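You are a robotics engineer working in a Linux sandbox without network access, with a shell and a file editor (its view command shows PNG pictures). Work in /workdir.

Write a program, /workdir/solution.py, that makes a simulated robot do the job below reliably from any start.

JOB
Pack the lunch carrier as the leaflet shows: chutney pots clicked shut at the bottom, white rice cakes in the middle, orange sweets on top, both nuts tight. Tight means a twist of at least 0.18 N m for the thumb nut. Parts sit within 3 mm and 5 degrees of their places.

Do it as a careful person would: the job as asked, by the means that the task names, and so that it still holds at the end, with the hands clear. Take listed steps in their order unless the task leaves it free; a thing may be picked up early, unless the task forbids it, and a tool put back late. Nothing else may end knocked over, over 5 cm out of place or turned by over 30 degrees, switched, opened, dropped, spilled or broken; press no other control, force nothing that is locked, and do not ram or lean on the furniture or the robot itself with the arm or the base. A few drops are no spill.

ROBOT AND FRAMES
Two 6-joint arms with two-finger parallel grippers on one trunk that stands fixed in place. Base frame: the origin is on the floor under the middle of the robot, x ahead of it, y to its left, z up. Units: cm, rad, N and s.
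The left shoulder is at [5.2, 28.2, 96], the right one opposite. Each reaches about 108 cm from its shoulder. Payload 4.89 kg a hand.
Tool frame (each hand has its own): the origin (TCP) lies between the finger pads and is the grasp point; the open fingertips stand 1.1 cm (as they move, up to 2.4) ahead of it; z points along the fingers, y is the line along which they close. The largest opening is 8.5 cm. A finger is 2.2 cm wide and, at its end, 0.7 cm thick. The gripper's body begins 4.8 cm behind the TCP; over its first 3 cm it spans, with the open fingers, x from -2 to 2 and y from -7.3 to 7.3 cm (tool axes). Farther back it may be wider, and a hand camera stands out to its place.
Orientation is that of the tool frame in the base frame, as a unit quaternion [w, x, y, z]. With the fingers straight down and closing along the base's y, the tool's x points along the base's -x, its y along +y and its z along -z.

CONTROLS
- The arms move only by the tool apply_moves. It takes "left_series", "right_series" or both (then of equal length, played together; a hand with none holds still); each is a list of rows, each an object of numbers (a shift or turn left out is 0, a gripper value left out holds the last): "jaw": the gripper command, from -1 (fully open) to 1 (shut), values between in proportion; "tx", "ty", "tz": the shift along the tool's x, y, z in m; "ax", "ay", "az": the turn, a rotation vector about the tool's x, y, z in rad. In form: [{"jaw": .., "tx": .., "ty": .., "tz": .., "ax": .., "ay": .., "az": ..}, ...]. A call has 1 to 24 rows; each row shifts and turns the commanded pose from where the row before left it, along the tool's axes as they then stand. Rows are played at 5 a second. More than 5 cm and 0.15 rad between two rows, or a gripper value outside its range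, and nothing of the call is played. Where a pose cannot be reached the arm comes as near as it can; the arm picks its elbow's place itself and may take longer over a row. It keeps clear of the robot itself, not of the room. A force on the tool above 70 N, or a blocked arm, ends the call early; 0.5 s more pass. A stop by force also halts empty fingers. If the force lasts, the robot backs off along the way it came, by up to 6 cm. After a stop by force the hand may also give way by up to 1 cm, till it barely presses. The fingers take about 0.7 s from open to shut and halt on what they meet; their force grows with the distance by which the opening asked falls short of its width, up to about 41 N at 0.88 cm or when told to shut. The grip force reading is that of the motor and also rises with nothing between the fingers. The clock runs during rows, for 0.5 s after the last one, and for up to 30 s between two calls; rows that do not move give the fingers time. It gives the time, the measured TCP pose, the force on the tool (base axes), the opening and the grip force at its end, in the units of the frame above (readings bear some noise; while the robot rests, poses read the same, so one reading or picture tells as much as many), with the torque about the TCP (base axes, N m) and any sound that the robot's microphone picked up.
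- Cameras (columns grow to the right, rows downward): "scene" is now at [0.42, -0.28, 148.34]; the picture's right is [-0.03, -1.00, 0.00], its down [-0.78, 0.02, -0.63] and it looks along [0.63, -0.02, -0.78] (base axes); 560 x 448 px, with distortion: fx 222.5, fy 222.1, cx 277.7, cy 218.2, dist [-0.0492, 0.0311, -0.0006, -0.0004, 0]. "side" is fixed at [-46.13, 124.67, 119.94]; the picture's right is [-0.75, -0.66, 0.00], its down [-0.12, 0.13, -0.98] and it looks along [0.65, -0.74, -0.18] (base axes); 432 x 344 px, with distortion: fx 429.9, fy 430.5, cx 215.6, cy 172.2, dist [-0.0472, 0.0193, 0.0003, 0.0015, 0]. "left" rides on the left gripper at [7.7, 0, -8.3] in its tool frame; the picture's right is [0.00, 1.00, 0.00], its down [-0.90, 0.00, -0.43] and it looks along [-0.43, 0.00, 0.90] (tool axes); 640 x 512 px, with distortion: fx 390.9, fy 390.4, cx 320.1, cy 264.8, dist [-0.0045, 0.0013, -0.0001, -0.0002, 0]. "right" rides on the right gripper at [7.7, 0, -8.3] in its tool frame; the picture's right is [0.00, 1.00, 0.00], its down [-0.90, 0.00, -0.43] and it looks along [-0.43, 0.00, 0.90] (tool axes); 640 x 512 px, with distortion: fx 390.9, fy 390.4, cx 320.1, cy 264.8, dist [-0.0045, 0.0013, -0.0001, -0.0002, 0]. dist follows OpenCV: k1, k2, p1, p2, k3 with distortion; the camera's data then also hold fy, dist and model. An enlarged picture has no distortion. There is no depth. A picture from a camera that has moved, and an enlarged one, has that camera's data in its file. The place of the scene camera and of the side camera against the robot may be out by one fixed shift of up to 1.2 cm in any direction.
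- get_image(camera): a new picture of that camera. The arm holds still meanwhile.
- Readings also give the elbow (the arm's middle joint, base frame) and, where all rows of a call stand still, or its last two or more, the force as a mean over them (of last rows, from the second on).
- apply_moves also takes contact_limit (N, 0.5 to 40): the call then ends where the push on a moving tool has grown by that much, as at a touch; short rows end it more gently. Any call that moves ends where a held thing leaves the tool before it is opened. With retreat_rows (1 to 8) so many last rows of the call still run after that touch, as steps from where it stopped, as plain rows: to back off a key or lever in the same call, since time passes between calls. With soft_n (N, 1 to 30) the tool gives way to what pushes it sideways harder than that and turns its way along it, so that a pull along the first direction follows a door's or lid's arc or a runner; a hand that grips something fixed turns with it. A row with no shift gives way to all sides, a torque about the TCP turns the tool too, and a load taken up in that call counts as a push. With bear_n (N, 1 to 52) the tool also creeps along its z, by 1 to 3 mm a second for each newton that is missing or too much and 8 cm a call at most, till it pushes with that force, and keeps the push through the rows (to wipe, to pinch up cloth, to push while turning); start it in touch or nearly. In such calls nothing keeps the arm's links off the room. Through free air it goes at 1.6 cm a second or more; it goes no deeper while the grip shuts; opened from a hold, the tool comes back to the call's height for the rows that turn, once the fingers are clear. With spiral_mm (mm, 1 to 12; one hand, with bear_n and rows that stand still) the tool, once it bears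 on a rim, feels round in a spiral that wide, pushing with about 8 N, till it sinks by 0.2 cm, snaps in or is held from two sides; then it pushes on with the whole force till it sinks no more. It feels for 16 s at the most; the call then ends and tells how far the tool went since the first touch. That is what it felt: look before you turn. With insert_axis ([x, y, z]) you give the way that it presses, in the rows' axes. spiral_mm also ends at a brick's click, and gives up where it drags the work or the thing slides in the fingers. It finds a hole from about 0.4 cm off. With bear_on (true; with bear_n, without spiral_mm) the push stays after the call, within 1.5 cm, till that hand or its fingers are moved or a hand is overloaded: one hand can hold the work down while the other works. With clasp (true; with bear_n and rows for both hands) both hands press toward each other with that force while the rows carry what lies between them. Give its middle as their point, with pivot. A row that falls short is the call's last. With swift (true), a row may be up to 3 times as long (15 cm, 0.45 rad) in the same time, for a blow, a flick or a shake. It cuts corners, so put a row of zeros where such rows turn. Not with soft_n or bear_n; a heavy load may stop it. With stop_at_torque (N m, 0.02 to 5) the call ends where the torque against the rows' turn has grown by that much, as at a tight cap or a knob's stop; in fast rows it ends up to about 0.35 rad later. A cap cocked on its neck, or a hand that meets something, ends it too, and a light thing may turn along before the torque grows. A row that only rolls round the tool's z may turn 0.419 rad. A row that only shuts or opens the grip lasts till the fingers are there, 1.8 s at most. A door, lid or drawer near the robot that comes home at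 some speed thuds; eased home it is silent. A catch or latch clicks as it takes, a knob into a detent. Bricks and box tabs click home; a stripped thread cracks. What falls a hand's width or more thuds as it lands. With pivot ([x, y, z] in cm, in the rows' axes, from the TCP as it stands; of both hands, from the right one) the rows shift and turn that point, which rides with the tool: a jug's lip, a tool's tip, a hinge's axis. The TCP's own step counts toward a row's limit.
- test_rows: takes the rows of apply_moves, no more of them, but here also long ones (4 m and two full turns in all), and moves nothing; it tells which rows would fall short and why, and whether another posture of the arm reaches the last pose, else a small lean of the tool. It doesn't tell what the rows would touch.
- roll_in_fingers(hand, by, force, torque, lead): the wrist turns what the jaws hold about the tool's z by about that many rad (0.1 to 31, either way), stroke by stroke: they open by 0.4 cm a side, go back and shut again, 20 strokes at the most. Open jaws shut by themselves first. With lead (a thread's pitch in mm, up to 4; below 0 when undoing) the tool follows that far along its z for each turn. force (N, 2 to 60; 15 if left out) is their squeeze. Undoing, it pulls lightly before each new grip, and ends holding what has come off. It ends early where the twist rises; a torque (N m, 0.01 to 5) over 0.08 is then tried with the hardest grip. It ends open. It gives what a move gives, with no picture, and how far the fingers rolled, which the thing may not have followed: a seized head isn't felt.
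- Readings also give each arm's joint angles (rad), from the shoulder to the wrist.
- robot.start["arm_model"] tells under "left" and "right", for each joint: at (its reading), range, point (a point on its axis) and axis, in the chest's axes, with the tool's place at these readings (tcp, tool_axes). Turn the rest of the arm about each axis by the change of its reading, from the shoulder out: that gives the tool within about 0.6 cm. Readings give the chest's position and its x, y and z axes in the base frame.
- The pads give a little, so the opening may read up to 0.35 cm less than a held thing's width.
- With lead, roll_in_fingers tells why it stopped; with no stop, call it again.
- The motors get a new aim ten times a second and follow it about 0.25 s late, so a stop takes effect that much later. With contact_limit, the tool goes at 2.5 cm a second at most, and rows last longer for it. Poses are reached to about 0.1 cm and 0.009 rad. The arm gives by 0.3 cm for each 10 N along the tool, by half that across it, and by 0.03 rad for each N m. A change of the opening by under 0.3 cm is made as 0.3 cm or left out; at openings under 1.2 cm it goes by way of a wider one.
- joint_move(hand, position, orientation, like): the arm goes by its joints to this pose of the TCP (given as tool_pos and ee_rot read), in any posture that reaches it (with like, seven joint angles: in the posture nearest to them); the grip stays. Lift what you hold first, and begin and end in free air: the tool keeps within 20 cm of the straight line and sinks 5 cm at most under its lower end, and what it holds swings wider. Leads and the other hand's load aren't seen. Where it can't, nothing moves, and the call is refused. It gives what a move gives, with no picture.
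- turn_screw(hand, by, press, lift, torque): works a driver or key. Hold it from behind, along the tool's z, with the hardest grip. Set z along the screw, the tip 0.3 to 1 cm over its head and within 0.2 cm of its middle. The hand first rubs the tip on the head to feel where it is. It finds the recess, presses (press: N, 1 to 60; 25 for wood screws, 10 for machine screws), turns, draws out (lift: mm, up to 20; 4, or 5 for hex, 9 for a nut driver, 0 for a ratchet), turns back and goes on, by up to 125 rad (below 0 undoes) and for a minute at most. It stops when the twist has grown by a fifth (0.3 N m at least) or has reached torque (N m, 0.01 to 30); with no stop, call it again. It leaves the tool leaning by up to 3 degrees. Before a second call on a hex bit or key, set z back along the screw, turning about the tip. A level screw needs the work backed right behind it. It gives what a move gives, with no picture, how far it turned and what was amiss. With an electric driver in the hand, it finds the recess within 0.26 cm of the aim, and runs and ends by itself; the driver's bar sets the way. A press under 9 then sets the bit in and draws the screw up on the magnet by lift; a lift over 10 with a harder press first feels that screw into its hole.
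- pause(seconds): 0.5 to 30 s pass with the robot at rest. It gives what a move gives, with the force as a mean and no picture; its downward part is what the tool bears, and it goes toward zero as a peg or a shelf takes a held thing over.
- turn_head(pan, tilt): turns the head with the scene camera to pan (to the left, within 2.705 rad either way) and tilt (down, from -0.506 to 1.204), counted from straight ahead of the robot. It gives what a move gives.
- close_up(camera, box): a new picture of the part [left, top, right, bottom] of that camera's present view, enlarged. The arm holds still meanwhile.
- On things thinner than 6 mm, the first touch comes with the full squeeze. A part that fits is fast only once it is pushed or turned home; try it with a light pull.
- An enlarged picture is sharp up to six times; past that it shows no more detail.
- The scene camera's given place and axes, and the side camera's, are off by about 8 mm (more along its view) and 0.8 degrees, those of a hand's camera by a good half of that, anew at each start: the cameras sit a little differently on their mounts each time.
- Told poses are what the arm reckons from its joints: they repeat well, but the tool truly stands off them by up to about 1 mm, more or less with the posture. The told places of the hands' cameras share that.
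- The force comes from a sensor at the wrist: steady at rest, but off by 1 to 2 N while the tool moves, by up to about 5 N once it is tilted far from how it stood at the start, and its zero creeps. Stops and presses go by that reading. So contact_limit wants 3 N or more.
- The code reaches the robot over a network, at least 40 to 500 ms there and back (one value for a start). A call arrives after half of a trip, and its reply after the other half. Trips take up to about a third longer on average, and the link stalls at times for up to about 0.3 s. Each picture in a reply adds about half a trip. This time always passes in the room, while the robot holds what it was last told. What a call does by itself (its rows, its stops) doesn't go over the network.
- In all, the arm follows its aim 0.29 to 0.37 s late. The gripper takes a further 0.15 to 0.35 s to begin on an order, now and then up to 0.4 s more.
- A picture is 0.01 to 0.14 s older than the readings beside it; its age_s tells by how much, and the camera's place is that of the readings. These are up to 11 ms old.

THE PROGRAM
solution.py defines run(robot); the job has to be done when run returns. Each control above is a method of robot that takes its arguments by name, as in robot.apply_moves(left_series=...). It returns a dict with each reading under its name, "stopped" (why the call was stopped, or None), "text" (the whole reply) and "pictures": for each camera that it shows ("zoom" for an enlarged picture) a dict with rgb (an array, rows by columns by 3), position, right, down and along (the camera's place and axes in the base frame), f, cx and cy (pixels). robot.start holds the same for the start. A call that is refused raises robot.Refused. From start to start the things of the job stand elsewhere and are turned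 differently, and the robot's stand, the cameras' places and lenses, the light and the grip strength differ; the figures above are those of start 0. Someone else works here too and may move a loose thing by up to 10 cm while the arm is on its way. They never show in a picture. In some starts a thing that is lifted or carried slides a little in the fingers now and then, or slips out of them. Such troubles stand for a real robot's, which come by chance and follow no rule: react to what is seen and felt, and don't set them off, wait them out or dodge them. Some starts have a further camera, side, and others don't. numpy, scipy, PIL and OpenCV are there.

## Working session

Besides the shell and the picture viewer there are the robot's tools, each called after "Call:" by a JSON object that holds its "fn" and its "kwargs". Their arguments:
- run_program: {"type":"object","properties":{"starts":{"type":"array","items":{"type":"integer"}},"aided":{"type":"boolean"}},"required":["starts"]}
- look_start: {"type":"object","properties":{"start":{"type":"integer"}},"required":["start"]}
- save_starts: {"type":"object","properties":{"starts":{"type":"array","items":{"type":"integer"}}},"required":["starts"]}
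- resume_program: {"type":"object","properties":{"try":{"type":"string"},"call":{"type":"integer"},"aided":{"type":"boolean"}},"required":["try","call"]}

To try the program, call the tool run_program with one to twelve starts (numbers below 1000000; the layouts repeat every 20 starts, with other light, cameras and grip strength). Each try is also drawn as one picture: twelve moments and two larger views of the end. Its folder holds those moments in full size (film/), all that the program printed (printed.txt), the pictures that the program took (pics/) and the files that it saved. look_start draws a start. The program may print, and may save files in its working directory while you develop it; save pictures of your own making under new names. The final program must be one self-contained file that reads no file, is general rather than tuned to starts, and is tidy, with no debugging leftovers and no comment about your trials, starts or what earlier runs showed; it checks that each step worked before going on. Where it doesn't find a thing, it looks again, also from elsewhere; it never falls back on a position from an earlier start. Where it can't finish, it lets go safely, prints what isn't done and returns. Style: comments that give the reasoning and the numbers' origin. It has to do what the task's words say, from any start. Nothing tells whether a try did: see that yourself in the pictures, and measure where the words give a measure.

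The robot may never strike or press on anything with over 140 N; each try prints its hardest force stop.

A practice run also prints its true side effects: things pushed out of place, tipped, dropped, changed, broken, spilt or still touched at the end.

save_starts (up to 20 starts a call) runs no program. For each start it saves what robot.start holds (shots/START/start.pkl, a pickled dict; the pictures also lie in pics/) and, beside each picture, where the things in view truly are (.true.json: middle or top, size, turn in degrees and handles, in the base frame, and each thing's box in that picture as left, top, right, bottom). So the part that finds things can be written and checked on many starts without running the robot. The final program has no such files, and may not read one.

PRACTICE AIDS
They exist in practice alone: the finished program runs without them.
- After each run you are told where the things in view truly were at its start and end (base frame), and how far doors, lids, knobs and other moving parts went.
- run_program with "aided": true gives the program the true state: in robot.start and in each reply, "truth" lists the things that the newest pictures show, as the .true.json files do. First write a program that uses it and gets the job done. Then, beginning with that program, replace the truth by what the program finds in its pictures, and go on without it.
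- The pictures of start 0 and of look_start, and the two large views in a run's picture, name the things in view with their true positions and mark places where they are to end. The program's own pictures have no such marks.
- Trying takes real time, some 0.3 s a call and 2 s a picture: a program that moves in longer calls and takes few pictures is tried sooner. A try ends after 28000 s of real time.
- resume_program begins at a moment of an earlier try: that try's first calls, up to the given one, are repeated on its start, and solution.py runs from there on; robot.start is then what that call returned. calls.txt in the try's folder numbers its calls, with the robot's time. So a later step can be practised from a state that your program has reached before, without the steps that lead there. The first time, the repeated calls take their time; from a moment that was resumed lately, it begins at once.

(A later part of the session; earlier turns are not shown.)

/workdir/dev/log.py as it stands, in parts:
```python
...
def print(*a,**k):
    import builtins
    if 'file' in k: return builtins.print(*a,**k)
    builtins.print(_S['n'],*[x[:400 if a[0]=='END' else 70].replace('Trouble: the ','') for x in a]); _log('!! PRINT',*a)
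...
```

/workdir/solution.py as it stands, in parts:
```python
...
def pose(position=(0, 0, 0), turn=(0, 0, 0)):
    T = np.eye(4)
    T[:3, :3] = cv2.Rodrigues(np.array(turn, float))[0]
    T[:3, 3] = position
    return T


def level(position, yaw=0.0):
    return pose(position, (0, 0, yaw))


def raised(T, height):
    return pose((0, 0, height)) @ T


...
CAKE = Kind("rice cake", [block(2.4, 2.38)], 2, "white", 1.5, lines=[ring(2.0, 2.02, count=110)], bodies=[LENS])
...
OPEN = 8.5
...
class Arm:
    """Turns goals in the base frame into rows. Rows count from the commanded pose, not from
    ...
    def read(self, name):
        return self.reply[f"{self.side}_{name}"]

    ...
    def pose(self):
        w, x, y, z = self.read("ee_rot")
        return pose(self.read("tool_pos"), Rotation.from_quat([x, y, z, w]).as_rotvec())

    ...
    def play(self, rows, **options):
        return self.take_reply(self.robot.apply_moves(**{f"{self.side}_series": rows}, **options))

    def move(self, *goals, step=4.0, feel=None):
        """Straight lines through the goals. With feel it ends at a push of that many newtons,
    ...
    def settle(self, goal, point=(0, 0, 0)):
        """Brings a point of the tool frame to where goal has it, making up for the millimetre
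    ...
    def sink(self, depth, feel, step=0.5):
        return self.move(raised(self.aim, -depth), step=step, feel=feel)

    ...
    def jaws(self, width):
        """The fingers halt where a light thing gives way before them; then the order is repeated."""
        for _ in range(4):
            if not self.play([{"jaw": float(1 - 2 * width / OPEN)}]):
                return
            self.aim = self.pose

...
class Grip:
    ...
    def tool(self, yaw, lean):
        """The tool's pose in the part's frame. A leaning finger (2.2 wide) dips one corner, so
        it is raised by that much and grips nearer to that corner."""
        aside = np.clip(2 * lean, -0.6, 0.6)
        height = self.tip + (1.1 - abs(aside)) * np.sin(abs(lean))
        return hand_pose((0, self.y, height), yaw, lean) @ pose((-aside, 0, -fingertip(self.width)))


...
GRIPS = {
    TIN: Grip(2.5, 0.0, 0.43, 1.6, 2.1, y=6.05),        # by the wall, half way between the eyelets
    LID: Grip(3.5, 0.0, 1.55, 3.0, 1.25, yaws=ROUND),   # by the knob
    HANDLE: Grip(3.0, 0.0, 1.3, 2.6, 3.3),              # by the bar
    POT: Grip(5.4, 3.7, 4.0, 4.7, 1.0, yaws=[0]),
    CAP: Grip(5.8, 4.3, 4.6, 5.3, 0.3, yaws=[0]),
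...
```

```bash
cd /workdir && for r in 015 016 017 018 019; do echo == $r; head -c 1800 runs/${r}_start0/printed.txt; done; tail -40 runs/019_start0/solution.py | head -50
```

```text
== 015
Traceback (most recent call last):
  File "solution.py", line 1105, in run
    try: _run(_Spy(robot))
         ~~~~^^^^^^^^^^^^^
  File "solution.py", line 1045, in run
    Packer(robot).pack()
    ~~~~~~~~~~~~~~~~~~^^
  File "solution.py", line 1031, in pack
    self.set_aside(self.loose(HANDLE)[0])
    ~~~~~~~~~~~~~~^^^^^^^^^^^^^^^^^^^^^^^
  File "solution.py", line 1093, in g
    try: r=f(s,*a,**k)
           ~^^^^^^^^^^
  File "solution.py", line 941, in set_aside
    cost, arm, start, grasp, goal = plan_transfer(self.arms, part, self.free_spots(part), self.obstacles, LEANS)
                                    ~~~~~~~~~~~~~^^^^^^^^^^^^^^^^^^^^^^^^^^^^^^^^^^^^^^^^^^^^^^^^^^^^^^^^^^^^^^^
  File "solution.py", line 1086, in plan_transfer
    t=_time.time(); r=_pt(arms,part,*a,**k)
                      ~~~^^^^^^^^^^^^^^^^^^
  File "solution.py", line 675, in plan_transfer
    poses = (np.array(places)[:, None] @ grasps).reshape(-1, 4, 4)
             ~~~~~~~~~~~~~~~~~~~~~~~~~~^~~~~~~~
ValueError: matmul: Input operand 1 has a mismatch in its core dimension 0, with gufunc signature (n?,k),(k,m?)->(n?,m?) (size 4 is different from 1)
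== 016
TROUBLE the handle does not go down
== 017
heard snap [1.8, 0.2, 4.3] -0.19278946935487795
TROUBLE the carrier is not where it was
== 018
heard snap [-0.9, 0.1, 4.8] -0.24029815543323707
heard snap [-3.2, -2.3, 27.5] -0.29029815543323423
TROUBLE the fingers missed the rice cake
== 019
TROUBLE the rice cake has slipped
    if len(views)<4: _log('  fit',_tb.extract_stack()[-2].name,part.kind.name,'q %.2f'%q,'moved',d[:3,3],np.degrees(turn_of(d)).round(1),_err(part,views[-1].truth))
    return q
_pt=plan_transfer
def plan_transfer(arms,part,*a,**k):
    t=_time.time(); r=_pt(arms,part,*a,**k)
    _log('  plan',part.kind.name,part.T[:2,3],'cost %.2f'%r[0],*([r[1].side,'lean %.0f'%np.degrees(np.arcsin(-r[3][2,0])),'yaw %.0f -> %.0f'%tuple(np.degrees(heading(T@r[3]@FINGERS_DOWN)) for T in(r[2],r[4])),r[4][:3,3]] if r[1] else []),'%.1fs'%(_time.time()-t))
    return r
def _wrap(cls,name,after=None):
    f=getattr(cls,name)
    def g(s,*a,**k):
        _log(name.upper(),*[getattr(x,'name',None) or x.kind.name for x in a if isinstance(x,(Kind,Part))])
        try: r=f(s,*a,**k)
        except Trouble as e: _log('!! TROUBLE in',name,e); raise
        if after: after(s,r,*a)
        return r
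    setattr(cls,name,g)
def _dump(s):
    return dict(table=(s.table.T,s.table.kind.blocks),parts=[(p.kind.name,p.T) for p in s.parts],stack=[s.parts.index(p) for p in s.stack],cams=[(a.camera.mount,a.camera.table_tint,a.aim) for a in s.arms],busy=s.busy and s.arms.index(s.busy))
def _restore(s,d):
    s.set_table(Part(Kind('table',1,d['table'][1],None,0),d['table'][0])); K={k.name:k for k in KINDS}
    s.parts=[Part(K[k],T) for k,T in d['parts']]; s.stack=[s.parts[i] for i in d['stack']]; s.busy=None if d['busy'] is None else s.arms[d['busy']]
    for a,(m,t,aim) in zip(s.arms,d['cams']): a.camera.mount,a.camera.table_tint,a.aim=m,t,aim
_ds=Packer.do_step; _CK={}
def _do(s,*a,**k):
    _CK[_S['n']]=_dump(s); _pk.dump(_CK,open('ck.pkl','wb')); return _ds(s,*a,**k)
Packer.do_step=_do
def _resume(run,n):
    Packer.prepare=lambda s,*a:_restore(s,_pk.load(open('/workdir/runs/%s/ck.pkl'%run,'rb'))[n]); _S['n']=n
for _n in('do_step','in_place','set_aside','survey','recover','prepare','turn_up'):
    if hasattr(Packer,_n): _wrap(Packer,_n)
_wrap(Bench,'calibrate',lambda s,r,a,*_:_log('  mount',a.camera.mount[:3,3],'z',r[1]))
_wrap(Bench,'take_stock',lambda s,r,*a:_log('  found',len(s.parts),*['%s%s'%(p.kind.name,p.T[:3,3].round(1)) for p in s.parts if p not in s.stack[1:]]))
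_run=run
def run(robot):
    _S['f']=open('log.txt','w'); t=_time.time()
    try: _run(_Spy(robot))
    except Trouble as e: print('TROUBLE',e)
    finally:
        _pk.dump(_S['fits'],open('fits.pkl','wb')); _log('real %.0f s'%(_time.time()-t))
_resume('018_start0',249)
```

```bash
cd /workdir && for r in 009 020 021; do echo == $r; head -c 2500 runs/${r}_start0/printed.txt; done; tail -32 runs/009_start0/solution.py; for r in 018 019; do grep -A8 "rice cake" runs/${r}_start0/log.txt | grep apply | tail -5 | cut -c1-200; done
```

```text
== 009
touch t 207.1 [70.41, -5.34, 80.5] [-0.001, -0.387, 0.922, 0.002] F [-0.1, 0.8, 1.5] M [-0.1, -0.01, 0.0] w 0.0 g 30.9 stopped in row 7 (right hand): the force on the tool changed by as muc 
press t 208.4 [70.42, -5.33, 80.49] [-0.001, -0.387, 0.922, 0.002] F [-0.4, 0.7, 4.7] M [-0.14, 0.01, 0.0] w 0.0 g 30.6  
press t 209.8 [70.49, -5.29, 80.48] [0.0, -0.387, 0.922, 0.001] F [-0.9, 0.1, 8.8] M [-0.07, 0.05, 0.0] w 0.0 g 30.5  
press t 211.2 [70.49, -5.32, 80.46] [0.001, -0.387, 0.922, 0.002] F [-0.3, 1.1, 12.2] M [-0.07, 0.05, 0.0] w 0.0 g 31.1  
press t 212.5 [70.53, -5.29, 80.45] [0.001, -0.387, 0.922, 0.001] F [-2.9, -0.2, 14.3] M [-0.13, 0.08, 0.0] w 0.0 g 30.4  
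press t 213.8 [70.53, -5.3, 80.44] [0.002, -0.387, 0.922, 0.002] F [-1.8, 0.6, 18.3] M [-0.07, 0.09, 0.0] w 0.0 g 30.9  
press t 215.1 [70.48, -5.3, 80.33] [0.001, -0.387, 0.922, 0.0] F [-3.9, -1.6, 20.4] M [-0.11, 0.1, 0.0] w 0.0 g 30.7  {'heard': 'snap'}
   truth ('pot lid', [70.4, -5.4, 77.4], 160.0, 0, [76.8, 78.0])
down t 238.4 [68.39, -7.53, 83.23] [0.003, 0.379, 0.926, -0.001] F [-0.2, 0.6, -0.1] M [-0.07, -0.03, 0.07] w 0.43 g 37.8 stopped in row 4 (right hand): the force on the tool changed by as muc 
   truth ('lunch tin', [72.6, -3.2, 80.9], -45.0, 0, [78.7, 83.1])
shut 4.8 t 253.4 [77.76, -32.81, 77.13] [-0.003, -0.383, 0.924, 0.001] F [-0.2, 0.6, -0.3] M [-0.06, -0.02, 0.01] w 4.79 g 0.1  
shut 4.7 t 256.0 [77.76, -32.81, 77.14] [-0.003, -0.383, 0.924, 0.001] F [0.2, 0.0, 0.1] M [0.0, 0.03, 0.02] w 4.72 g 0.6  
shut 4.6 t 258.5 [77.76, -32.81, 77.15] [-0.003, -0.383, 0.924, 0.0] F [0.0, 0.6, 0.8] M [-0.06, 0.01, 0.0] w 4.65 g 0.6  
shut 4.5 t 261.0 [77.78, -32.81, 77.07] [-0.004, -0.383, 0.924, 0.0] F [-0.2, 0.1, -0.1] M [0.02, -0.03, 0.01] w 5.48 g 0.0 stopped in row 5 (right hand): the held thing left the tool; the comma 
up t 263.1 [77.84, -32.81, 95.43] [-0.003, -0.383, 0.924, 0.001] F [0.3, 0.0, -0.6] M [0.03, 0.06, -0.02] w 4.55 g 1.0  
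set t 272.7 [74.7, -1.04, 81.78] [-0.003, -0.386, 0.923, 0.001] F [-0.2, 0.0, 0.5] M [-0.03, 0.01, 0.0] w 4.55 g 1.3 stopped in row 18 (right hand): the force on the tool changed by as mu 
   truth ('rice cake', [74.7, -1.0, 80.3], 138.0, 0, [79.1, 81.5])
shut 4.6 t 284.0 [83.22, -26.83, 77.09] [-0.001, -0.382, 0.924, 0.0] F [-0.1, 0.4, 0.6] M [-0.04, -0.01, 0.0] w 4.65 g 0.6  
up t 286.1 [83.19, -26.86, 95.45] [-0.001, -0.382, 0.924, 0.0] F [-0.1, 0.1, -0.3] M [0.0, -0.01, -0.02] w 4.65 g 1.0  
set t 295.6 [70.4, -5.39, 81.74] [0.0, -0.386,== 020
TROUBLE the sweet does not go down
== 021
TROUBLE no clear way for the right arm
    R=down(fy); v=R[:,1]; Rp=down(fy+np.pi/2)
    Q=F-3*v
    b.go(h,Q+Z*7.2,Rp,jaw=1); b.go(h,Q+Z*6,Rp,step=.2,contact_limit=4); b.show(h,'touch')
    for i in range(8):
        r=b.play(h,[{'tz':.001},{'tz':.001},{}]); b.show(h,'press')
        if 'heard' in r: break
    b.go(h,Q+Z*21,Rp); b.cmd[h]=None; near(robot,'pot lid',Q)
    def tin(T,yaw,lvl):
        R=down(d(yaw)); g=np.array(T)-6.0*R[:,1]+Z*4.6
        b.go(h,g+16*Z,R,jaw=J(2.5)); b.go(h,g,R,step=2); b.play(h,[{'jaw':1}]); b.go(h,g+16*Z,R,step=2)
        R=down(fy); g=F-6.0*R[:,1]
        b.go(h,g+Z*20.6,R,step=2); b.go(h,g+Z*16.8,R,step=1); robot.get_image(camera=h)
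        b.go(h,g+Z*4.5,R,step=.3,contact_limit=5); b.show(h,'down')
        b.play(h,[{'jaw':J(1.6)}]); b.go(h,g+Z*24,R); near(robot,'lunch tin',F+Z*(3+4.2*lvl))
        b.go(h,F+Z*24,Rp); robot.get_image(camera=h)
    def food(name,P,s,yaw,ws,hz,lvl,op):
        P=np.array(P); R=down(d(yaw)); off=Z*(hz+tip(ws[-1]))
        b.go(h,P+Z*21,R,jaw=J(6)); b.go(h,P+off+4*Z,R); b.play(h,[{}]);robot.get_image(camera=h)
        b.go(h,P+off,R,step=1)
        for w in ws:
            b.play(h,[{'jaw':J(op)},{'jaw':J(w)},{},{},{}]);b.show(h,'shut %s'%w)
        b.go(h,P+Z*21,R,step=3); robot.get_image(camera=h); b.show(h,'up')
        Q=F+s*3.0*v
        b.go(h,Q+Z*21,Rp,step=3); b.go(h,Q+off+Z*(2.5+4.2*lvl),Rp,step=2); robot.get_image(camera=h)
        b.go(h,Q+off+Z*(.6+4.2*lvl),Rp,step=.1,contact_limit=3); b.show(h,'set')
        b.play(h,[{'jaw':J(op)}]); b.go(h,Q+Z*22,Rp); near(robot,name,Q+Z*4*lvl)
    tin([44.97,-.1,74],-41.71,1)
    food('rice cake',[77.8,-32.8,74.4],1,45,[4.8,4.7,4.6,4.5],.5,1,5.4)
    food('rice cake',[83.2,-26.8,74.4],-1,45,[4.6],.5,1,5.4)
    tin([58.43,11.04,74],-41.31,2)
    food('sweet ball',[79.2,-43.6,74],1,-45,[4.2,4.1,4.0,3.9],.4,2,4.8)
    food('sweet ball',[90.2,-32.8,74.4],-1,-45,[3.9],.9,2,4.8)
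 245  437.5      apply r  [70.59, -5.2, 81.7] F [0.0, 0.1, -0.1] Mz 0.01 w 5.41 g 0.1  
 247  441.0      apply r  [70.46, -5.27, 88.71] F [-0.3, 0.5, -0.1] Mz -0.02 w 8.51 g 0.1  
 250  444.9      apply r  [73.35, -2.48, 99.68] F [0.1, 0.4, -0.6] Mz 0.0 w 6.01 g 0.1  
 256  454.3      apply r {'contact_limit': 5} [77.89, -32.79, 77.21] F [-0.1, 0.0, 0.0] Mz -0.01 w 6.01 g 0.0  
 257  456.4      apply r  [77.88, -32.79, 77.24] F [0.2, 0.3, 0.0] Mz -0.01 w 5.21 g 1.6  the held thing left the tool; the commanded pose i
 250  444.7      apply r  [73.38, -2.48, 99.69] F [0.3, 0.5, -0.8] Mz 0.0 w 6.01 g 0.0  
 256  454.2      apply r {'contact_limit': 5} [77.91, -32.8, 77.19] F [-0.1, -0.4, -0.4] Mz -0.02 w 6.01 g 0.1  
 257  456.3      apply r  [77.9, -32.79, 77.22] F [-0.2, 0.3, 0.2] Mz -0.01 w 5.02 g 1.9  the held thing left the tool; the commanded pose i
 258  457.2      apply r  [77.91, -32.79, 77.24] F [-0.2, -0.1, 0.0] Mz 0.0 w 4.52 g 0.9  
 266  470.7      apply r {'contact_limit': 4} [74.66, -0.91, 82.96] F [0.7, 0.7, -0.3] Mz -0.01 w 4.52 g 0.8  
```

```bash
cd /workdir && cat src/*.py > solution.py; cat > dev/x_cake.py <<'E'

def run(robot):
    arm=Arm(robot,'right'); T=robot.start['truth']; J=lambda w:{'jaw':float(1-2*w/OPEN)}
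    fx=[t for t in T if t['name']=='carrier frame'][0]['centre'][0]
    def to(name,kind,yaw):
        c=min((t for t in T if t['name']==name),key=lambda t:t['centre'][0])['centre']
        G=level((c[0],c[1],74.4 if c[2]-kind.height/2>74.2 else 74),0)@GRIPS[kind].tool(np.radians(yaw),0)
        arm.jaws(6); arm.move(raised(arm.aim,max(0,95-arm.aim[2,3])),raised(G,18)); arm.move(raised(G,4)); arm.settle(raised(G,2)); arm.sink(2,feel=5)
    def do(rows):
        t=arm.reply['time']; s=arm.play(rows); return '%.2f/%.1f%s(%.1f)'%(arm.width,arm.read('gripper_force'),'!' if s else '',arm.reply['time']-t)
    to('rice cake',CAKE,-0)
    if abs(fx-72.5)<.05:
        for w in (4.6,4.3,4.0,3.7,3.4,3.0,0):
            print(w,do([J(w)]),do([{}]),do([{}]),do([{}]))
        print(arm.reply['text'][:300]); robot.get_image(camera='right'); arm.jaws(6); robot.get_image(camera='right')
    else:
        S={71.9:[[4.3]],69.1:[[5.2],[4.3]],66.8:[[5.2,4.9,4.6,4.3]],65.1:[[5.3],[4.95],[4.6],[4.25]],68.5:[[5.2],[4.1]]}[fx]
        for k in range(14):
            print(*[do([J(w) for w in ws]) for ws in S][-2:],do([{}]),do([{}])); arm.jaws(6)
    arm.move(raised(arm.aim,15))
E
cat dev/x_cake.py >> solution.py
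```

```text
(no output)
```

Call:
{"fn": "run_program", "kwargs": {"starts": [0,1,2,3,4,5], "aided": true}}

```text
start 0: the program ran to its end; ended at 46 s after 39 calls; force stops 0; side effects: none; picture: runs/053_start0/film.png
truly, at the start (base frame, cm): carrier frame middle [72.5, -3.2, 81.5], turned -44.0 degrees; lunch tin middle [58.4, -14.7, 76.2], turned 44.0 degrees; lunch tin middle [45.0, -0.1, 76.2], turned -42.0 degrees; lunch tin middle [58.4, 11.1, 76.2], turned -41.0 degrees; carrier lid middle [96.8, -18.9, 75.2], turned -46.0 degrees; carrier handle middle [78.7, 4.2, 76.6], turned -43.0 degrees; chutney pot middle [75.0, -27.2, 75.7], turned -43.0 degrees; rice cake middle [77.8, -32.8, 75.6], turned 138.0 degrees; sweet ball middle [79.2, -43.6, 75.6], turned 32.0 degrees; chutney pot middle [77.4, -21.5, 75.7], turned 138.0 degrees; rice cake middle [83.2, -26.8, 75.6], turned 138.0 degrees; sweet ball middle [90.2, -32.8, 76.0], turned -122.0 degrees; pot lid middle [83.3, -13.0, 74.6], turned 128.0 degrees; thumb nut middle [66.0, 26.7, 74.9], turned -93.0 degrees; pot lid middle [88.9, -7.6, 74.6], turned 161.0 degrees; thumb nut middle [65.8, 18.8, 74.9], turned 71.0 degrees
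truly, at the end (base frame, cm): carrier frame middle [72.5, -3.2, 81.5], turned -44.0 degrees; lunch tin middle [58.4, -14.7, 76.2], turned 44.0 degrees; lunch tin middle [45.0, -0.1, 76.2], turned -42.0 degrees; lunch tin middle [58.4, 11.1, 76.2], turned -41.0 degrees; carrier lid middle [96.8, -18.9, 75.2], turned -46.0 degrees; carrier handle middle [78.7, 4.2, 76.6], turned -43.0 degrees; chutney pot middle [75.0, -27.2, 75.7], turned -43.0 degrees; rice cake middle [81.3, -36.6, 75.6], turned 138.0 degrees; sweet ball middle [79.2, -43.6, 75.6], turned 32.0 degrees; chutney pot middle [77.4, -21.5, 75.7], turned 138.0 degrees; rice cake middle [83.2, -26.8, 75.6], turned 138.0 degrees; sweet ball middle [90.2, -32.8, 76.0], turned -122.0 degrees; pot lid middle [83.3, -13.0, 74.6], turned 128.0 degrees; thumb nut middle [66.0, 26.7, 74.9], turned -93.0 degrees; pot lid middle [88.9, -7.6, 74.6], turned 161.0 degrees; thumb nut middle [65.8, 18.8, 74.9], turned 71.0 degrees
4.6 4.65/0.1(1.3) 4.65/0.1(0.9) 4.65/0.1(0.9) 4.65/0.2(1.0)
4.3 4.32/0.0(1.5) 4.32/0.1(0.9) 4.32/0.0(0.9) 4.32/0.1(0.9)
4.0 4.03/0.1(1.5) 4.03/0.1(1.0) 4.03/0.0(0.9) 4.03/0.0(0.9)
3.7 3.73/0.1(1.5) 3.73/0.1(0.9) 3.73/0.0(0.9) 3.73/0.0(1.0)
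3.4 3.43/0.0(1.5) 3.43/0.1(0.9) 3.43/0.0(0.9) 3.43/0.0(1.0)
3.0 3.04/0.1(1.3) 3.04/0.0(0.9) 3.04/0.0(0.9) 3.04/0.1(1.0)
0 0.00/30.5(1.3) 0.00/29.9(0.9) 0.00/29.6(0.9) 0.00/30.2(1.0)
time: 42.2
left_tool_pos: [65.0, 25.15, 102.37]
left_ee_rot: [0.001, 0.0, 1.0, 0.0]
left_ft_force: [0.5, 0.3, -0.2]
left_mean force: [0.49, 0.33, -0.05]
left_moment: [-0.05, 0.08, -0.03]
left_grip_width: 8.51
left_gripper_force: 0.0
left_joint angles: [0.058, 0.286, 0.0, 1.548, 1.836, 1.571, 0.058]

start 1: the program ran to its end; ended at 104 s after 62 calls; force stops 0; side effects: none; picture: runs/053_start1/film.png
truly, at the start (base frame, cm): carrier frame middle [71.9, -3.5, 81.5], turned -41.0 degrees; lunch tin middle [60.6, -15.0, 76.2], turned -41.0 degrees; lunch tin middle [44.8, 0.5, 76.2], turned -52.0 degrees; lunch tin middle [58.7, 11.0, 76.2], turned -52.0 degrees; carrier lid middle [95.3, -20.3, 75.2], turned -39.0 degrees; carrier handle middle [79.2, 3.6, 76.6], turned -52.0 degrees; chutney pot middle [71.4, -25.2, 75.7], turned 106.0 degrees; rice cake middle [75.9, -33.6, 75.6], turned 130.0 degrees; sweet ball middle [84.0, -37.0, 76.0], turned -160.0 degrees; chutney pot middle [79.0, -21.3, 75.7], turned -166.0 degrees; rice cake middle [82.0, -28.5, 75.6], turned 130.0 degrees; sweet ball middle [93.6, -37.7, 75.6], turned 79.0 degrees; pot lid middle [82.1, -13.1, 74.6], turned 151.0 degrees; thumb nut middle [67.7, 20.3, 74.9], turned -21.0 degrees; pot lid middle [89.3, -7.4, 74.6], turned 137.0 degrees; thumb nut middle [70.3, 14.1, 74.9], turned 79.0 degrees
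truly, at the end (base frame, cm): carrier frame middle [71.9, -3.5, 81.5], turned -41.0 degrees; lunch tin middle [60.6, -15.0, 76.2], turned -41.0 degrees; lunch tin middle [44.8, 0.5, 76.2], turned -52.0 degrees; lunch tin middle [58.7, 11.0, 76.2], turned -52.0 degrees; carrier lid middle [95.3, -20.3, 75.2], turned -39.0 degrees; carrier handle middle [79.2, 3.6, 76.6], turned -52.0 degrees; chutney pot middle [71.4, -25.2, 75.7], turned 106.0 degrees; rice cake middle [75.9, -33.6, 75.6], turned 129.0 degrees; sweet ball middle [84.0, -37.0, 76.0], turned -160.0 degrees; chutney pot middle [79.0, -21.3, 75.7], turned -166.0 degrees; rice cake middle [82.0, -28.5, 75.6], turned 130.0 degrees; sweet ball middle [93.6, -37.7, 75.6], turned 79.0 degrees; pot lid middle [82.1, -13.1, 74.6], turned 151.0 degrees; thumb nut middle [67.7, 20.3, 74.9], turned -21.0 degrees; pot lid middle [89.3, -7.4, 74.6], turned 137.0 degrees; thumb nut middle [70.3, 14.1, 74.9], turned 79.0 degrees
4.41/2.1(1.7) 4.41/1.8(1.3) 4.41/2.3(1.3)
4.41/1.7(1.7) 4.41/1.5(1.3) 4.41/2.3(1.3)
4.41/1.9(2.6) 4.41/1.2(1.3) 4.41/2.0(1.3)
4.38/2.5(1.9) 4.38/2.4(1.3) 4.38/2.1(1.2)
4.41/1.9(2.7) 4.41/1.9(1.2) 4.41/2.0(1.3)
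4.38/1.9(1.9) 4.38/2.1(1.2) 4.38/2.5(1.3)
4.41/1.5!(2.4) 4.41/2.0(1.3) 4.41/2.1(1.2)
4.38/2.2(1.7) 4.38/2.3(1.3) 4.38/2.4(1.3)
4.41/1.7(2.5) 4.41/1.4(1.3) 4.41/1.5(1.2)
4.38/1.7(1.9) 4.38/2.0(1.3) 4.38/2.0(1.2)
5.25/0.9!(2.5) 4.38/1.7(1.3) 4.38/1.8(1.2)
4.41/2.0!(2.4) 4.41/2.0(1.3) 4.41/2.0(1.2)
4.38/2.5(1.7) 4.38/2.2(1.3) 4.38/2.3(1.3)
4.41/1.6!(2.4) 4.41/2.0(1.3) 4.41/2.0(1.3)

start 2: the program ran to its end; ended at 97 s after 78 calls; force stops 0; side effects: none; picture: runs/053_start2/film.png
truly, at the start (base frame, cm): carrier frame middle [69.1, 6.7, 81.5], turned -43.0 degrees; lunch tin middle [55.4, -3.5, 76.2], turned 46.0 degrees; lunch tin middle [40.2, 9.8, 76.2], turned -14.0 degrees; lunch tin middle [57.5, 22.5, 76.2], turned -49.0 degrees; carrier lid middle [92.4, -8.2, 75.2], turned -47.0 degrees; carrier handle middle [76.4, 14.1, 76.6], turned -44.0 degrees; chutney pot middle [66.5, -17.6, 75.7], turned 21.0 degrees; rice cake middle [73.9, -22.8, 75.6], turned -38.0 degrees; sweet ball middle [82.9, -24.8, 76.0], turned -148.0 degrees; chutney pot middle [73.3, -12.9, 75.7], turned 140.0 degrees; rice cake middle [79.4, -18.0, 75.6], turned 140.0 degrees; sweet ball middle [62.5, -23.5, 75.6], turned -16.0 degrees; pot lid middle [79.4, -2.5, 74.6], turned 136.0 degrees; thumb nut middle [73.7, 40.3, 74.9], turned 163.0 degrees; pot lid middle [84.1, 3.4, 74.6], turned 137.0 degrees; thumb nut middle [72.3, 31.3, 74.9], turned 163.0 degrees
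truly, at the end (base frame, cm): carrier frame middle [69.1, 6.7, 81.5], turned -43.0 degrees; lunch tin middle [55.4, -3.5, 76.2], turned 46.0 degrees; lunch tin middle [40.2, 9.8, 76.2], turned -14.0 degrees; lunch tin middle [57.5, 22.5, 76.2], turned -49.0 degrees; carrier lid middle [92.4, -8.2, 75.2], turned -47.0 degrees; carrier handle middle [76.4, 14.1, 76.6], turned -44.0 degrees; chutney pot middle [66.5, -17.6, 75.7], turned 21.0 degrees; rice cake middle [73.9, -22.9, 75.6], turned -38.0 degrees; sweet ball middle [82.9, -24.8, 76.0], turned -148.0 degrees; chutney pot middle [73.3, -12.9, 75.7], turned 140.0 degrees; rice cake middle [79.4, -18.0, 75.6], turned 140.0 degrees; sweet ball middle [62.5, -23.5, 75.6], turned -16.0 degrees; pot lid middle [79.4, -2.5, 74.6], turned 136.0 degrees; thumb nut middle [73.7, 40.3, 74.9], turned 163.0 degrees; pot lid middle [84.1, 3.4, 74.6], turned 137.0 degrees; thumb nut middle [72.3, 31.3, 74.9], turned 163.0 degrees
5.25/0.0(1.3) 4.45/1.9(1.3) 4.45/2.3(0.9) 4.45/2.1(0.9)
5.18/0.0(1.1) 4.42/2.6(1.3) 4.42/2.6(0.9) 4.42/2.8(1.0)
5.28/0.1(1.3) 4.35/3.0(1.3) 4.35/2.1(0.9) 4.35/2.3(0.9)
5.25/0.0(1.1) 4.45/2.1(1.4) 4.42/1.9(1.5) 4.42/2.3(0.9)
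5.15/0.0(1.3) 4.35/2.6(1.4) 4.35/1.9(0.9) 4.35/2.9(0.9)
5.25/0.0(1.3) 3.97/19.2(2.3) 4.42/0.7!(0.7) 4.42/1.3(0.9)
5.18/0.0(1.1) 4.35/1.6(1.3) 4.35/1.4(1.0) 4.35/1.2(0.9)
5.25/0.1(1.3) 4.42/1.7(1.3) 4.35/1.8!(1.0) 4.35/1.5(0.9)
5.25/0.0(1.1) 4.42/0.9(1.3) 4.42/1.6(0.9) 4.42/0.9(0.9)
5.15/0.1(1.3) 4.35/1.8(1.3) 4.35/2.4(0.9) 4.35/1.5(1.0)
5.25/0.0(1.3) 4.42/1.1(1.3) 4.42/0.7(0.9) 4.42/1.1(1.0)
5.15/0.2(1.1) 4.35/1.4(1.3) 4.35/1.8(0.9) 4.35/1.8(0.9)
5.25/0.1(1.3) 4.42/1.9(1.4) 4.42/1.6(0.9) 4.42/0.9(0.9)
5.28/0.0(1.3) 4.35/1.8(1.1) 4.35/1.3(0.9) 4.35/1.7(0.9)

start 3: the program ran to its end; ended at 95 s after 62 calls; force stops 0; side effects: none; picture: runs/053_start3/film.png
truly, at the start (base frame, cm): carrier frame middle [66.8, -4.6, 81.5], turned -46.0 degrees; lunch tin middle [53.9, -14.4, 76.2], turned -56.0 degrees; lunch tin middle [38.8, -0.3, 76.2], turned -49.0 degrees; lunch tin middle [49.4, 10.9, 76.2], turned -47.0 degrees; carrier lid middle [90.4, -20.1, 75.2], turned -53.0 degrees; carrier handle middle [71.6, 7.0, 76.6], turned -46.0 degrees; chutney pot middle [64.3, -29.0, 75.7], turned 138.0 degrees; rice cake middle [70.2, -34.3, 75.6], turned 138.0 degrees; sweet ball middle [75.2, -38.6, 76.0], turned -55.0 degrees; chutney pot middle [68.8, -21.2, 75.7], turned 89.0 degrees; rice cake middle [75.5, -28.4, 75.6], turned 138.0 degrees; sweet ball middle [83.8, -33.0, 76.0], turned 82.0 degrees; pot lid middle [77.6, -13.3, 74.6], turned 129.0 degrees; thumb nut middle [65.9, 25.3, 74.9], turned 146.0 degrees; pot lid middle [83.4, -6.6, 74.6], turned 138.0 degrees; thumb nut middle [54.8, 21.7, 74.9], turned 12.0 degrees
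truly, at the end (base frame, cm): carrier frame middle [66.8, -4.6, 81.5], turned -46.0 degrees; lunch tin middle [53.9, -14.4, 76.2], turned -56.0 degrees; lunch tin middle [38.8, -0.3, 76.2], turned -49.0 degrees; lunch tin middle [49.4, 10.9, 76.2], turned -47.0 degrees; carrier lid middle [90.4, -20.1, 75.2], turned -53.0 degrees; carrier handle middle [71.6, 7.0, 76.6], turned -46.0 degrees; chutney pot middle [64.3, -29.0, 75.7], turned 138.0 degrees; rice cake middle [70.1, -34.3, 75.6], turned 135.0 degrees; sweet ball middle [75.2, -38.6, 76.0], turned -55.0 degrees; chutney pot middle [68.8, -21.3, 75.7], turned 89.0 degrees; rice cake middle [75.5, -28.4, 75.6], turned 138.0 degrees; sweet ball middle [83.8, -33.0, 76.0], turned 82.0 degrees; pot lid middle [77.6, -13.3, 74.6], turned 129.0 degrees; thumb nut middle [65.9, 25.3, 74.9], turned 146.0 degrees; pot lid middle [83.4, -6.6, 74.6], turned 138.0 degrees; thumb nut middle [54.8, 21.7, 74.9], turned 12.0 degrees
4.37/2.5(2.2) 4.37/2.9(1.1) 4.37/3.4(1.1)
4.37/2.8(1.9) 4.37/2.5(1.1) 4.37/3.1(1.1)
4.37/2.7(2.3) 4.37/2.9(1.0) 4.37/2.6(1.1)
4.37/3.2(2.5) 4.37/2.6(1.1) 4.37/2.6(1.1)
4.31/2.7(1.9) 4.37/2.4(1.1) 4.37/2.8(1.1)
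4.37/2.6(2.3) 4.37/3.4(1.1) 4.37/3.1(1.1)
4.31/3.3(2.1) 4.37/2.9(1.1) 4.37/3.0(1.1)
4.37/2.9(2.3) 4.37/2.6(1.1) 4.37/3.1(1.1)
4.31/3.2(2.2) 4.31/2.9(1.1) 4.31/2.5(1.1)
4.37/2.6(2.1) 4.37/2.7(1.1) 4.37/3.4(1.1)
4.37/2.7(1.9) 4.37/2.6(1.1) 4.37/2.9(1.1)
4.37/2.8(2.1) 4.37/2.9(1.1) 4.37/2.6(1.1)
4.31/2.4(2.2) 4.31/2.5(1.1) 4.31/3.3(1.1)
4.31/2.9(2.1) 4.31/2.9(1.1) 4.31/2.6(1.1)

start 4: the program ran to its end; ended at 154 s after 106 calls; force stops 0; side effects: none; picture: runs/053_start4/film.png
truly, at the start (base frame, cm): carrier frame middle [65.1, 2.8, 81.5], turned -45.0 degrees; lunch tin middle [53.8, -9.0, 76.2], turned -44.0 degrees; lunch tin middle [40.1, 3.5, 76.2], turned -45.0 degrees; lunch tin middle [52.6, 17.3, 76.2], turned -43.0 degrees; carrier lid middle [90.5, -14.5, 75.2], turned -43.0 degrees; carrier handle middle [74.4, 11.5, 76.6], turned -42.0 degrees; chutney pot middle [65.6, -20.5, 75.7], turned -127.0 degrees; rice cake middle [69.5, -25.6, 75.6], turned 131.0 degrees; sweet ball middle [74.7, -31.5, 76.0], turned 131.0 degrees; chutney pot middle [70.4, -14.4, 75.7], turned 131.0 degrees; rice cake middle [76.6, -21.8, 75.6], turned 127.0 degrees; sweet ball middle [80.8, -26.3, 76.0], turned 131.0 degrees; pot lid middle [76.5, -4.7, 74.6], turned -26.0 degrees; thumb nut middle [55.7, 32.0, 74.9], turned -56.0 degrees; pot lid middle [81.9, 0.2, 74.6], turned 128.0 degrees; thumb nut middle [63.4, 30.1, 74.9], turned 44.0 degrees
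truly, at the end (base frame, cm): carrier frame middle [65.1, 2.8, 81.5], turned -45.0 degrees; lunch tin middle [53.8, -9.0, 76.2], turned -44.0 degrees; lunch tin middle [40.1, 3.5, 76.2], turned -45.0 degrees; lunch tin middle [52.6, 17.3, 76.2], turned -43.0 degrees; carrier lid middle [90.5, -14.5, 75.2], turned -43.0 degrees; carrier handle middle [74.4, 11.5, 76.6], turned -42.0 degrees; chutney pot middle [65.6, -20.5, 75.7], turned -127.0 degrees; rice cake middle [69.5, -25.5, 75.6], turned 129.0 degrees; sweet ball middle [74.7, -31.5, 76.0], turned 131.0 degrees; chutney pot middle [70.4, -14.4, 75.7], turned 131.0 degrees; rice cake middle [76.6, -21.8, 75.6], turned 127.0 degrees; sweet ball middle [80.8, -26.3, 76.0], turned 131.0 degrees; pot lid middle [76.5, -4.7, 74.6], turned -26.0 degrees; thumb nut middle [55.7, 32.0, 74.9], turned -56.0 degrees; pot lid middle [81.9, 0.2, 74.6], turned 128.0 degrees; thumb nut middle [63.4, 30.1, 74.9], turned 44.0 degrees
4.68/1.3(1.7) 4.32/2.1(1.5) 4.36/2.4(1.0) 4.36/1.8(1.1)
4.64/0.5(1.7) 4.32/2.7(1.4) 4.32/2.5(1.1) 4.32/1.9(1.1)
4.64/0.6(1.6) 4.32/2.7(1.5) 4.32/2.2(1.0) 4.32/2.3(1.1)
4.64/0.6(1.7) 4.32/2.0(1.5) 4.32/1.9(1.0) 4.32/2.9(1.1)
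4.64/0.7(1.7) 4.32/2.0(1.5) 4.32/2.5(1.0) 4.32/2.4(1.1)
4.64/0.9(1.6) 4.32/2.4(1.5) 4.32/2.0(1.1) 4.32/2.9(1.0)
4.64/0.9(1.7) 4.28/2.6(1.5) 4.32/2.4(1.1) 4.32/2.5(1.0)
4.60/0.8(1.7) 4.28/2.4(1.5) 4.28/2.7(1.0) 4.28/1.7(1.1)
4.60/0.8(1.7) 4.28/2.7(1.4) 4.28/3.0(1.1) 4.28/2.1(1.1)
4.60/0.6(1.7) 4.28/2.9(1.4) 4.28/2.8(1.1) 4.28/2.5(1.1)
4.60/1.0(1.6) 4.28/2.5(1.5) 4.28/2.5(1.1) 4.28/2.6(1.0)
4.60/0.8(1.7) 4.28/3.0(1.3) 4.28/2.3(1.0) 4.28/3.0(1.1)
4.60/1.0(1.6) 4.28/2.4(1.5) 4.28/2.8(1.1) 4.28/2.8(1.1)
4.60/0.7(1.7) 4.28/2.5(1.5) 4.28/2.2(1.0) 4.28/2.8(1.1)

start 5: the program ran to its end; ended at 116 s after 78 calls; force stops 0; side effects: none; picture: runs/053_start5/film.png
truly, at the start (base frame, cm): carrier frame middle [68.5, 1.7, 81.5], turned -42.0 degrees; lunch tin middle [57.6, -12.9, 76.2], turned -43.0 degrees; lunch tin middle [38.8, 4.9, 76.2], turned 12.0 degrees; lunch tin middle [54.2, 16.8, 76.2], turned 140.0 degrees; carrier lid middle [92.6, -16.3, 75.2], turned -45.0 degrees; carrier handle middle [76.2, 6.9, 76.6], turned -45.0 degrees; chutney pot middle [66.5, -28.5, 75.7], turned -169.0 degrees; rice cake middle [72.9, -31.6, 75.6], turned 132.0 degrees; sweet ball middle [78.2, -37.4, 76.0], turned 132.0 degrees; chutney pot middle [75.1, -18.8, 75.7], turned 80.0 degrees; rice cake middle [78.8, -26.2, 75.6], turned 132.0 degrees; sweet ball middle [85.3, -31.2, 76.0], turned 29.0 degrees; pot lid middle [79.2, -9.8, 74.6], turned 151.0 degrees; thumb nut middle [67.2, 30.8, 74.9], turned -21.0 degrees; pot lid middle [84.0, -4.2, 74.6], turned 122.0 degrees; thumb nut middle [63.0, 26.8, 74.9], turned 117.0 degrees
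truly, at the end (base frame, cm): carrier frame middle [68.5, 1.7, 81.5], turned -42.0 degrees; lunch tin middle [57.6, -12.9, 76.2], turned -43.0 degrees; lunch tin middle [38.8, 4.9, 76.2], turned 12.0 degrees; lunch tin middle [54.2, 16.8, 76.2], turned 140.0 degrees; carrier lid middle [92.6, -16.3, 75.2], turned -45.0 degrees; carrier handle middle [76.2, 6.9, 76.6], turned -45.0 degrees; chutney pot middle [66.5, -28.5, 75.7], turned -169.0 degrees; rice cake middle [72.9, -31.6, 75.6], turned 129.0 degrees; sweet ball middle [78.2, -37.4, 76.0], turned 132.0 degrees; chutney pot middle [75.1, -18.8, 75.7], turned 80.0 degrees; rice cake middle [78.8, -26.2, 75.6], turned 132.0 degrees; sweet ball middle [85.3, -31.2, 76.0], turned 29.0 degrees; pot lid middle [79.2, -9.8, 74.6], turned 151.0 degrees; thumb nut middle [67.2, 30.8, 74.9], turned -21.0 degrees; pot lid middle [84.0, -4.2, 74.6], turned 122.0 degrees; thumb nut middle [63.0, 26.8, 74.9], turned 117.0 degrees
5.24/0.0(1.6) 4.23/3.7(1.5) 4.28/3.8(1.2) 4.28/3.9(1.1)
5.24/0.1(1.5) 4.28/4.4(1.6) 4.28/4.2(1.2) 4.28/4.2(1.1)
5.24/0.0(1.5) 4.23/3.6(1.3) 4.23/4.2(1.2) 4.23/3.9(1.2)
5.24/0.1(1.6) 4.23/3.5(1.5) 4.23/4.0(1.2) 4.23/3.2(1.1)
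5.20/0.0(1.6) 4.23/4.1(1.5) 4.23/4.3(1.2) 4.23/3.7(1.1)
5.20/0.1(1.3) 4.23/3.9(1.6) 4.23/3.9(1.2) 4.23/4.2(1.2)
5.20/0.2(1.6) 4.23/4.2(1.5) 4.23/3.9(1.2) 4.23/4.3(1.1)
5.20/0.1(1.5) 4.20/3.5(1.6) 4.23/3.9(1.2) 4.23/3.9(1.1)
5.20/0.1(1.6) 4.20/4.1(1.5) 4.20/4.3(1.2) 4.20/4.3(1.1)
5.20/0.0(1.6) 4.20/3.4(1.5) 4.20/4.1(1.3) 4.20/3.7(1.1)
5.20/0.1(1.6) 4.20/3.3(1.5) 4.20/3.6(1.2) 4.20/3.5(1.1)
5.17/0.1(1.6) 4.20/3.7(1.5) 4.20/4.0(1.2) 4.20/4.5(1.1)
5.20/0.0(1.5) 4.20/3.8(1.6) 4.20/4.2(1.1) 4.20/4.1(1.1)
5.17/0.0(1.6) 4.20/3.8(1.5) 4.20/4.2(1.2) 4.20/4.1(1.1)
```

```bash
cd /workdir && cat src/*.py > solution.py; cat > dev/x_cake.py <<'E'

def run(robot):
    arm=Arm(robot,'right'); J=lambda w:{'jaw':float(1-2*w/OPEN)}; f=open('log.txt','w')
    fx=[t for t in robot.start['truth'] if t['name']=='carrier frame'][0]['centre'][0]
    def to(name,kind,yaw):
        T=robot.start['truth']; arm.jaws(6); arm.move(raised(arm.aim,max(0,95-arm.aim[2,3]))); c=None
        for h in (18,6,5):
            c=min((t['centre'] for t in T if t['name']==name),key=lambda p:p[0] if c is None else np.linalg.norm(np.subtract(p,c)))
            G=level((c[0],c[1],74.4 if c[2]-kind.height/2>74.2 else 74),0)@GRIPS[kind].tool(np.radians(yaw),0)
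            arm.move(raised(G,h)); T=robot.get_image(camera='right')['truth']
        arm.settle(raised(G,2)); arm.sink(2,feel=5); return G
    st=lambda:'%.2f/%.1f'%(arm.width,arm.read('gripper_force'))
    def do(rows):
        t=arm.reply['time']; s=arm.play(rows)
        if s: arm.aim=arm.pose
        return st()+'%s(%.1f)'%('!' if s else '',arm.reply['time']-t)
    G=to('rice cake',CAKE,0)
    for ws in ([4.3],[4.15],[5.2,4.9,4.6,4.3],[5.2,4.85,4.5,4.15]):
        print(ws,file=f)
        for k in range(10):
            a=do([J(w) for w in ws]); b=do([{'tz':-.005}]*2+[{}]); print(a,b,end=' | ',file=f,flush=True); do([{'tz':float(arm.pose[2,3]-G[2,3])/200}]*2+[{}])
            arm.jaws(6); arm.aim=arm.pose; arm.move(G)
        print(file=f)
    if abs(fx-71.9)<.05:
        for w in (4.6,4.3,4.0,3.7,3.4,3.0,0):
            print(w,do([J(w)]),do([{}]),do([{}]),do([{}]),file=f,flush=True)
        robot.get_image(camera='right'); arm.jaws(6); robot.get_image(camera='right')
    arm.move(raised(arm.aim,15))
E
cat dev/x_cake.py >> solution.py
```

```text
(no output)
```

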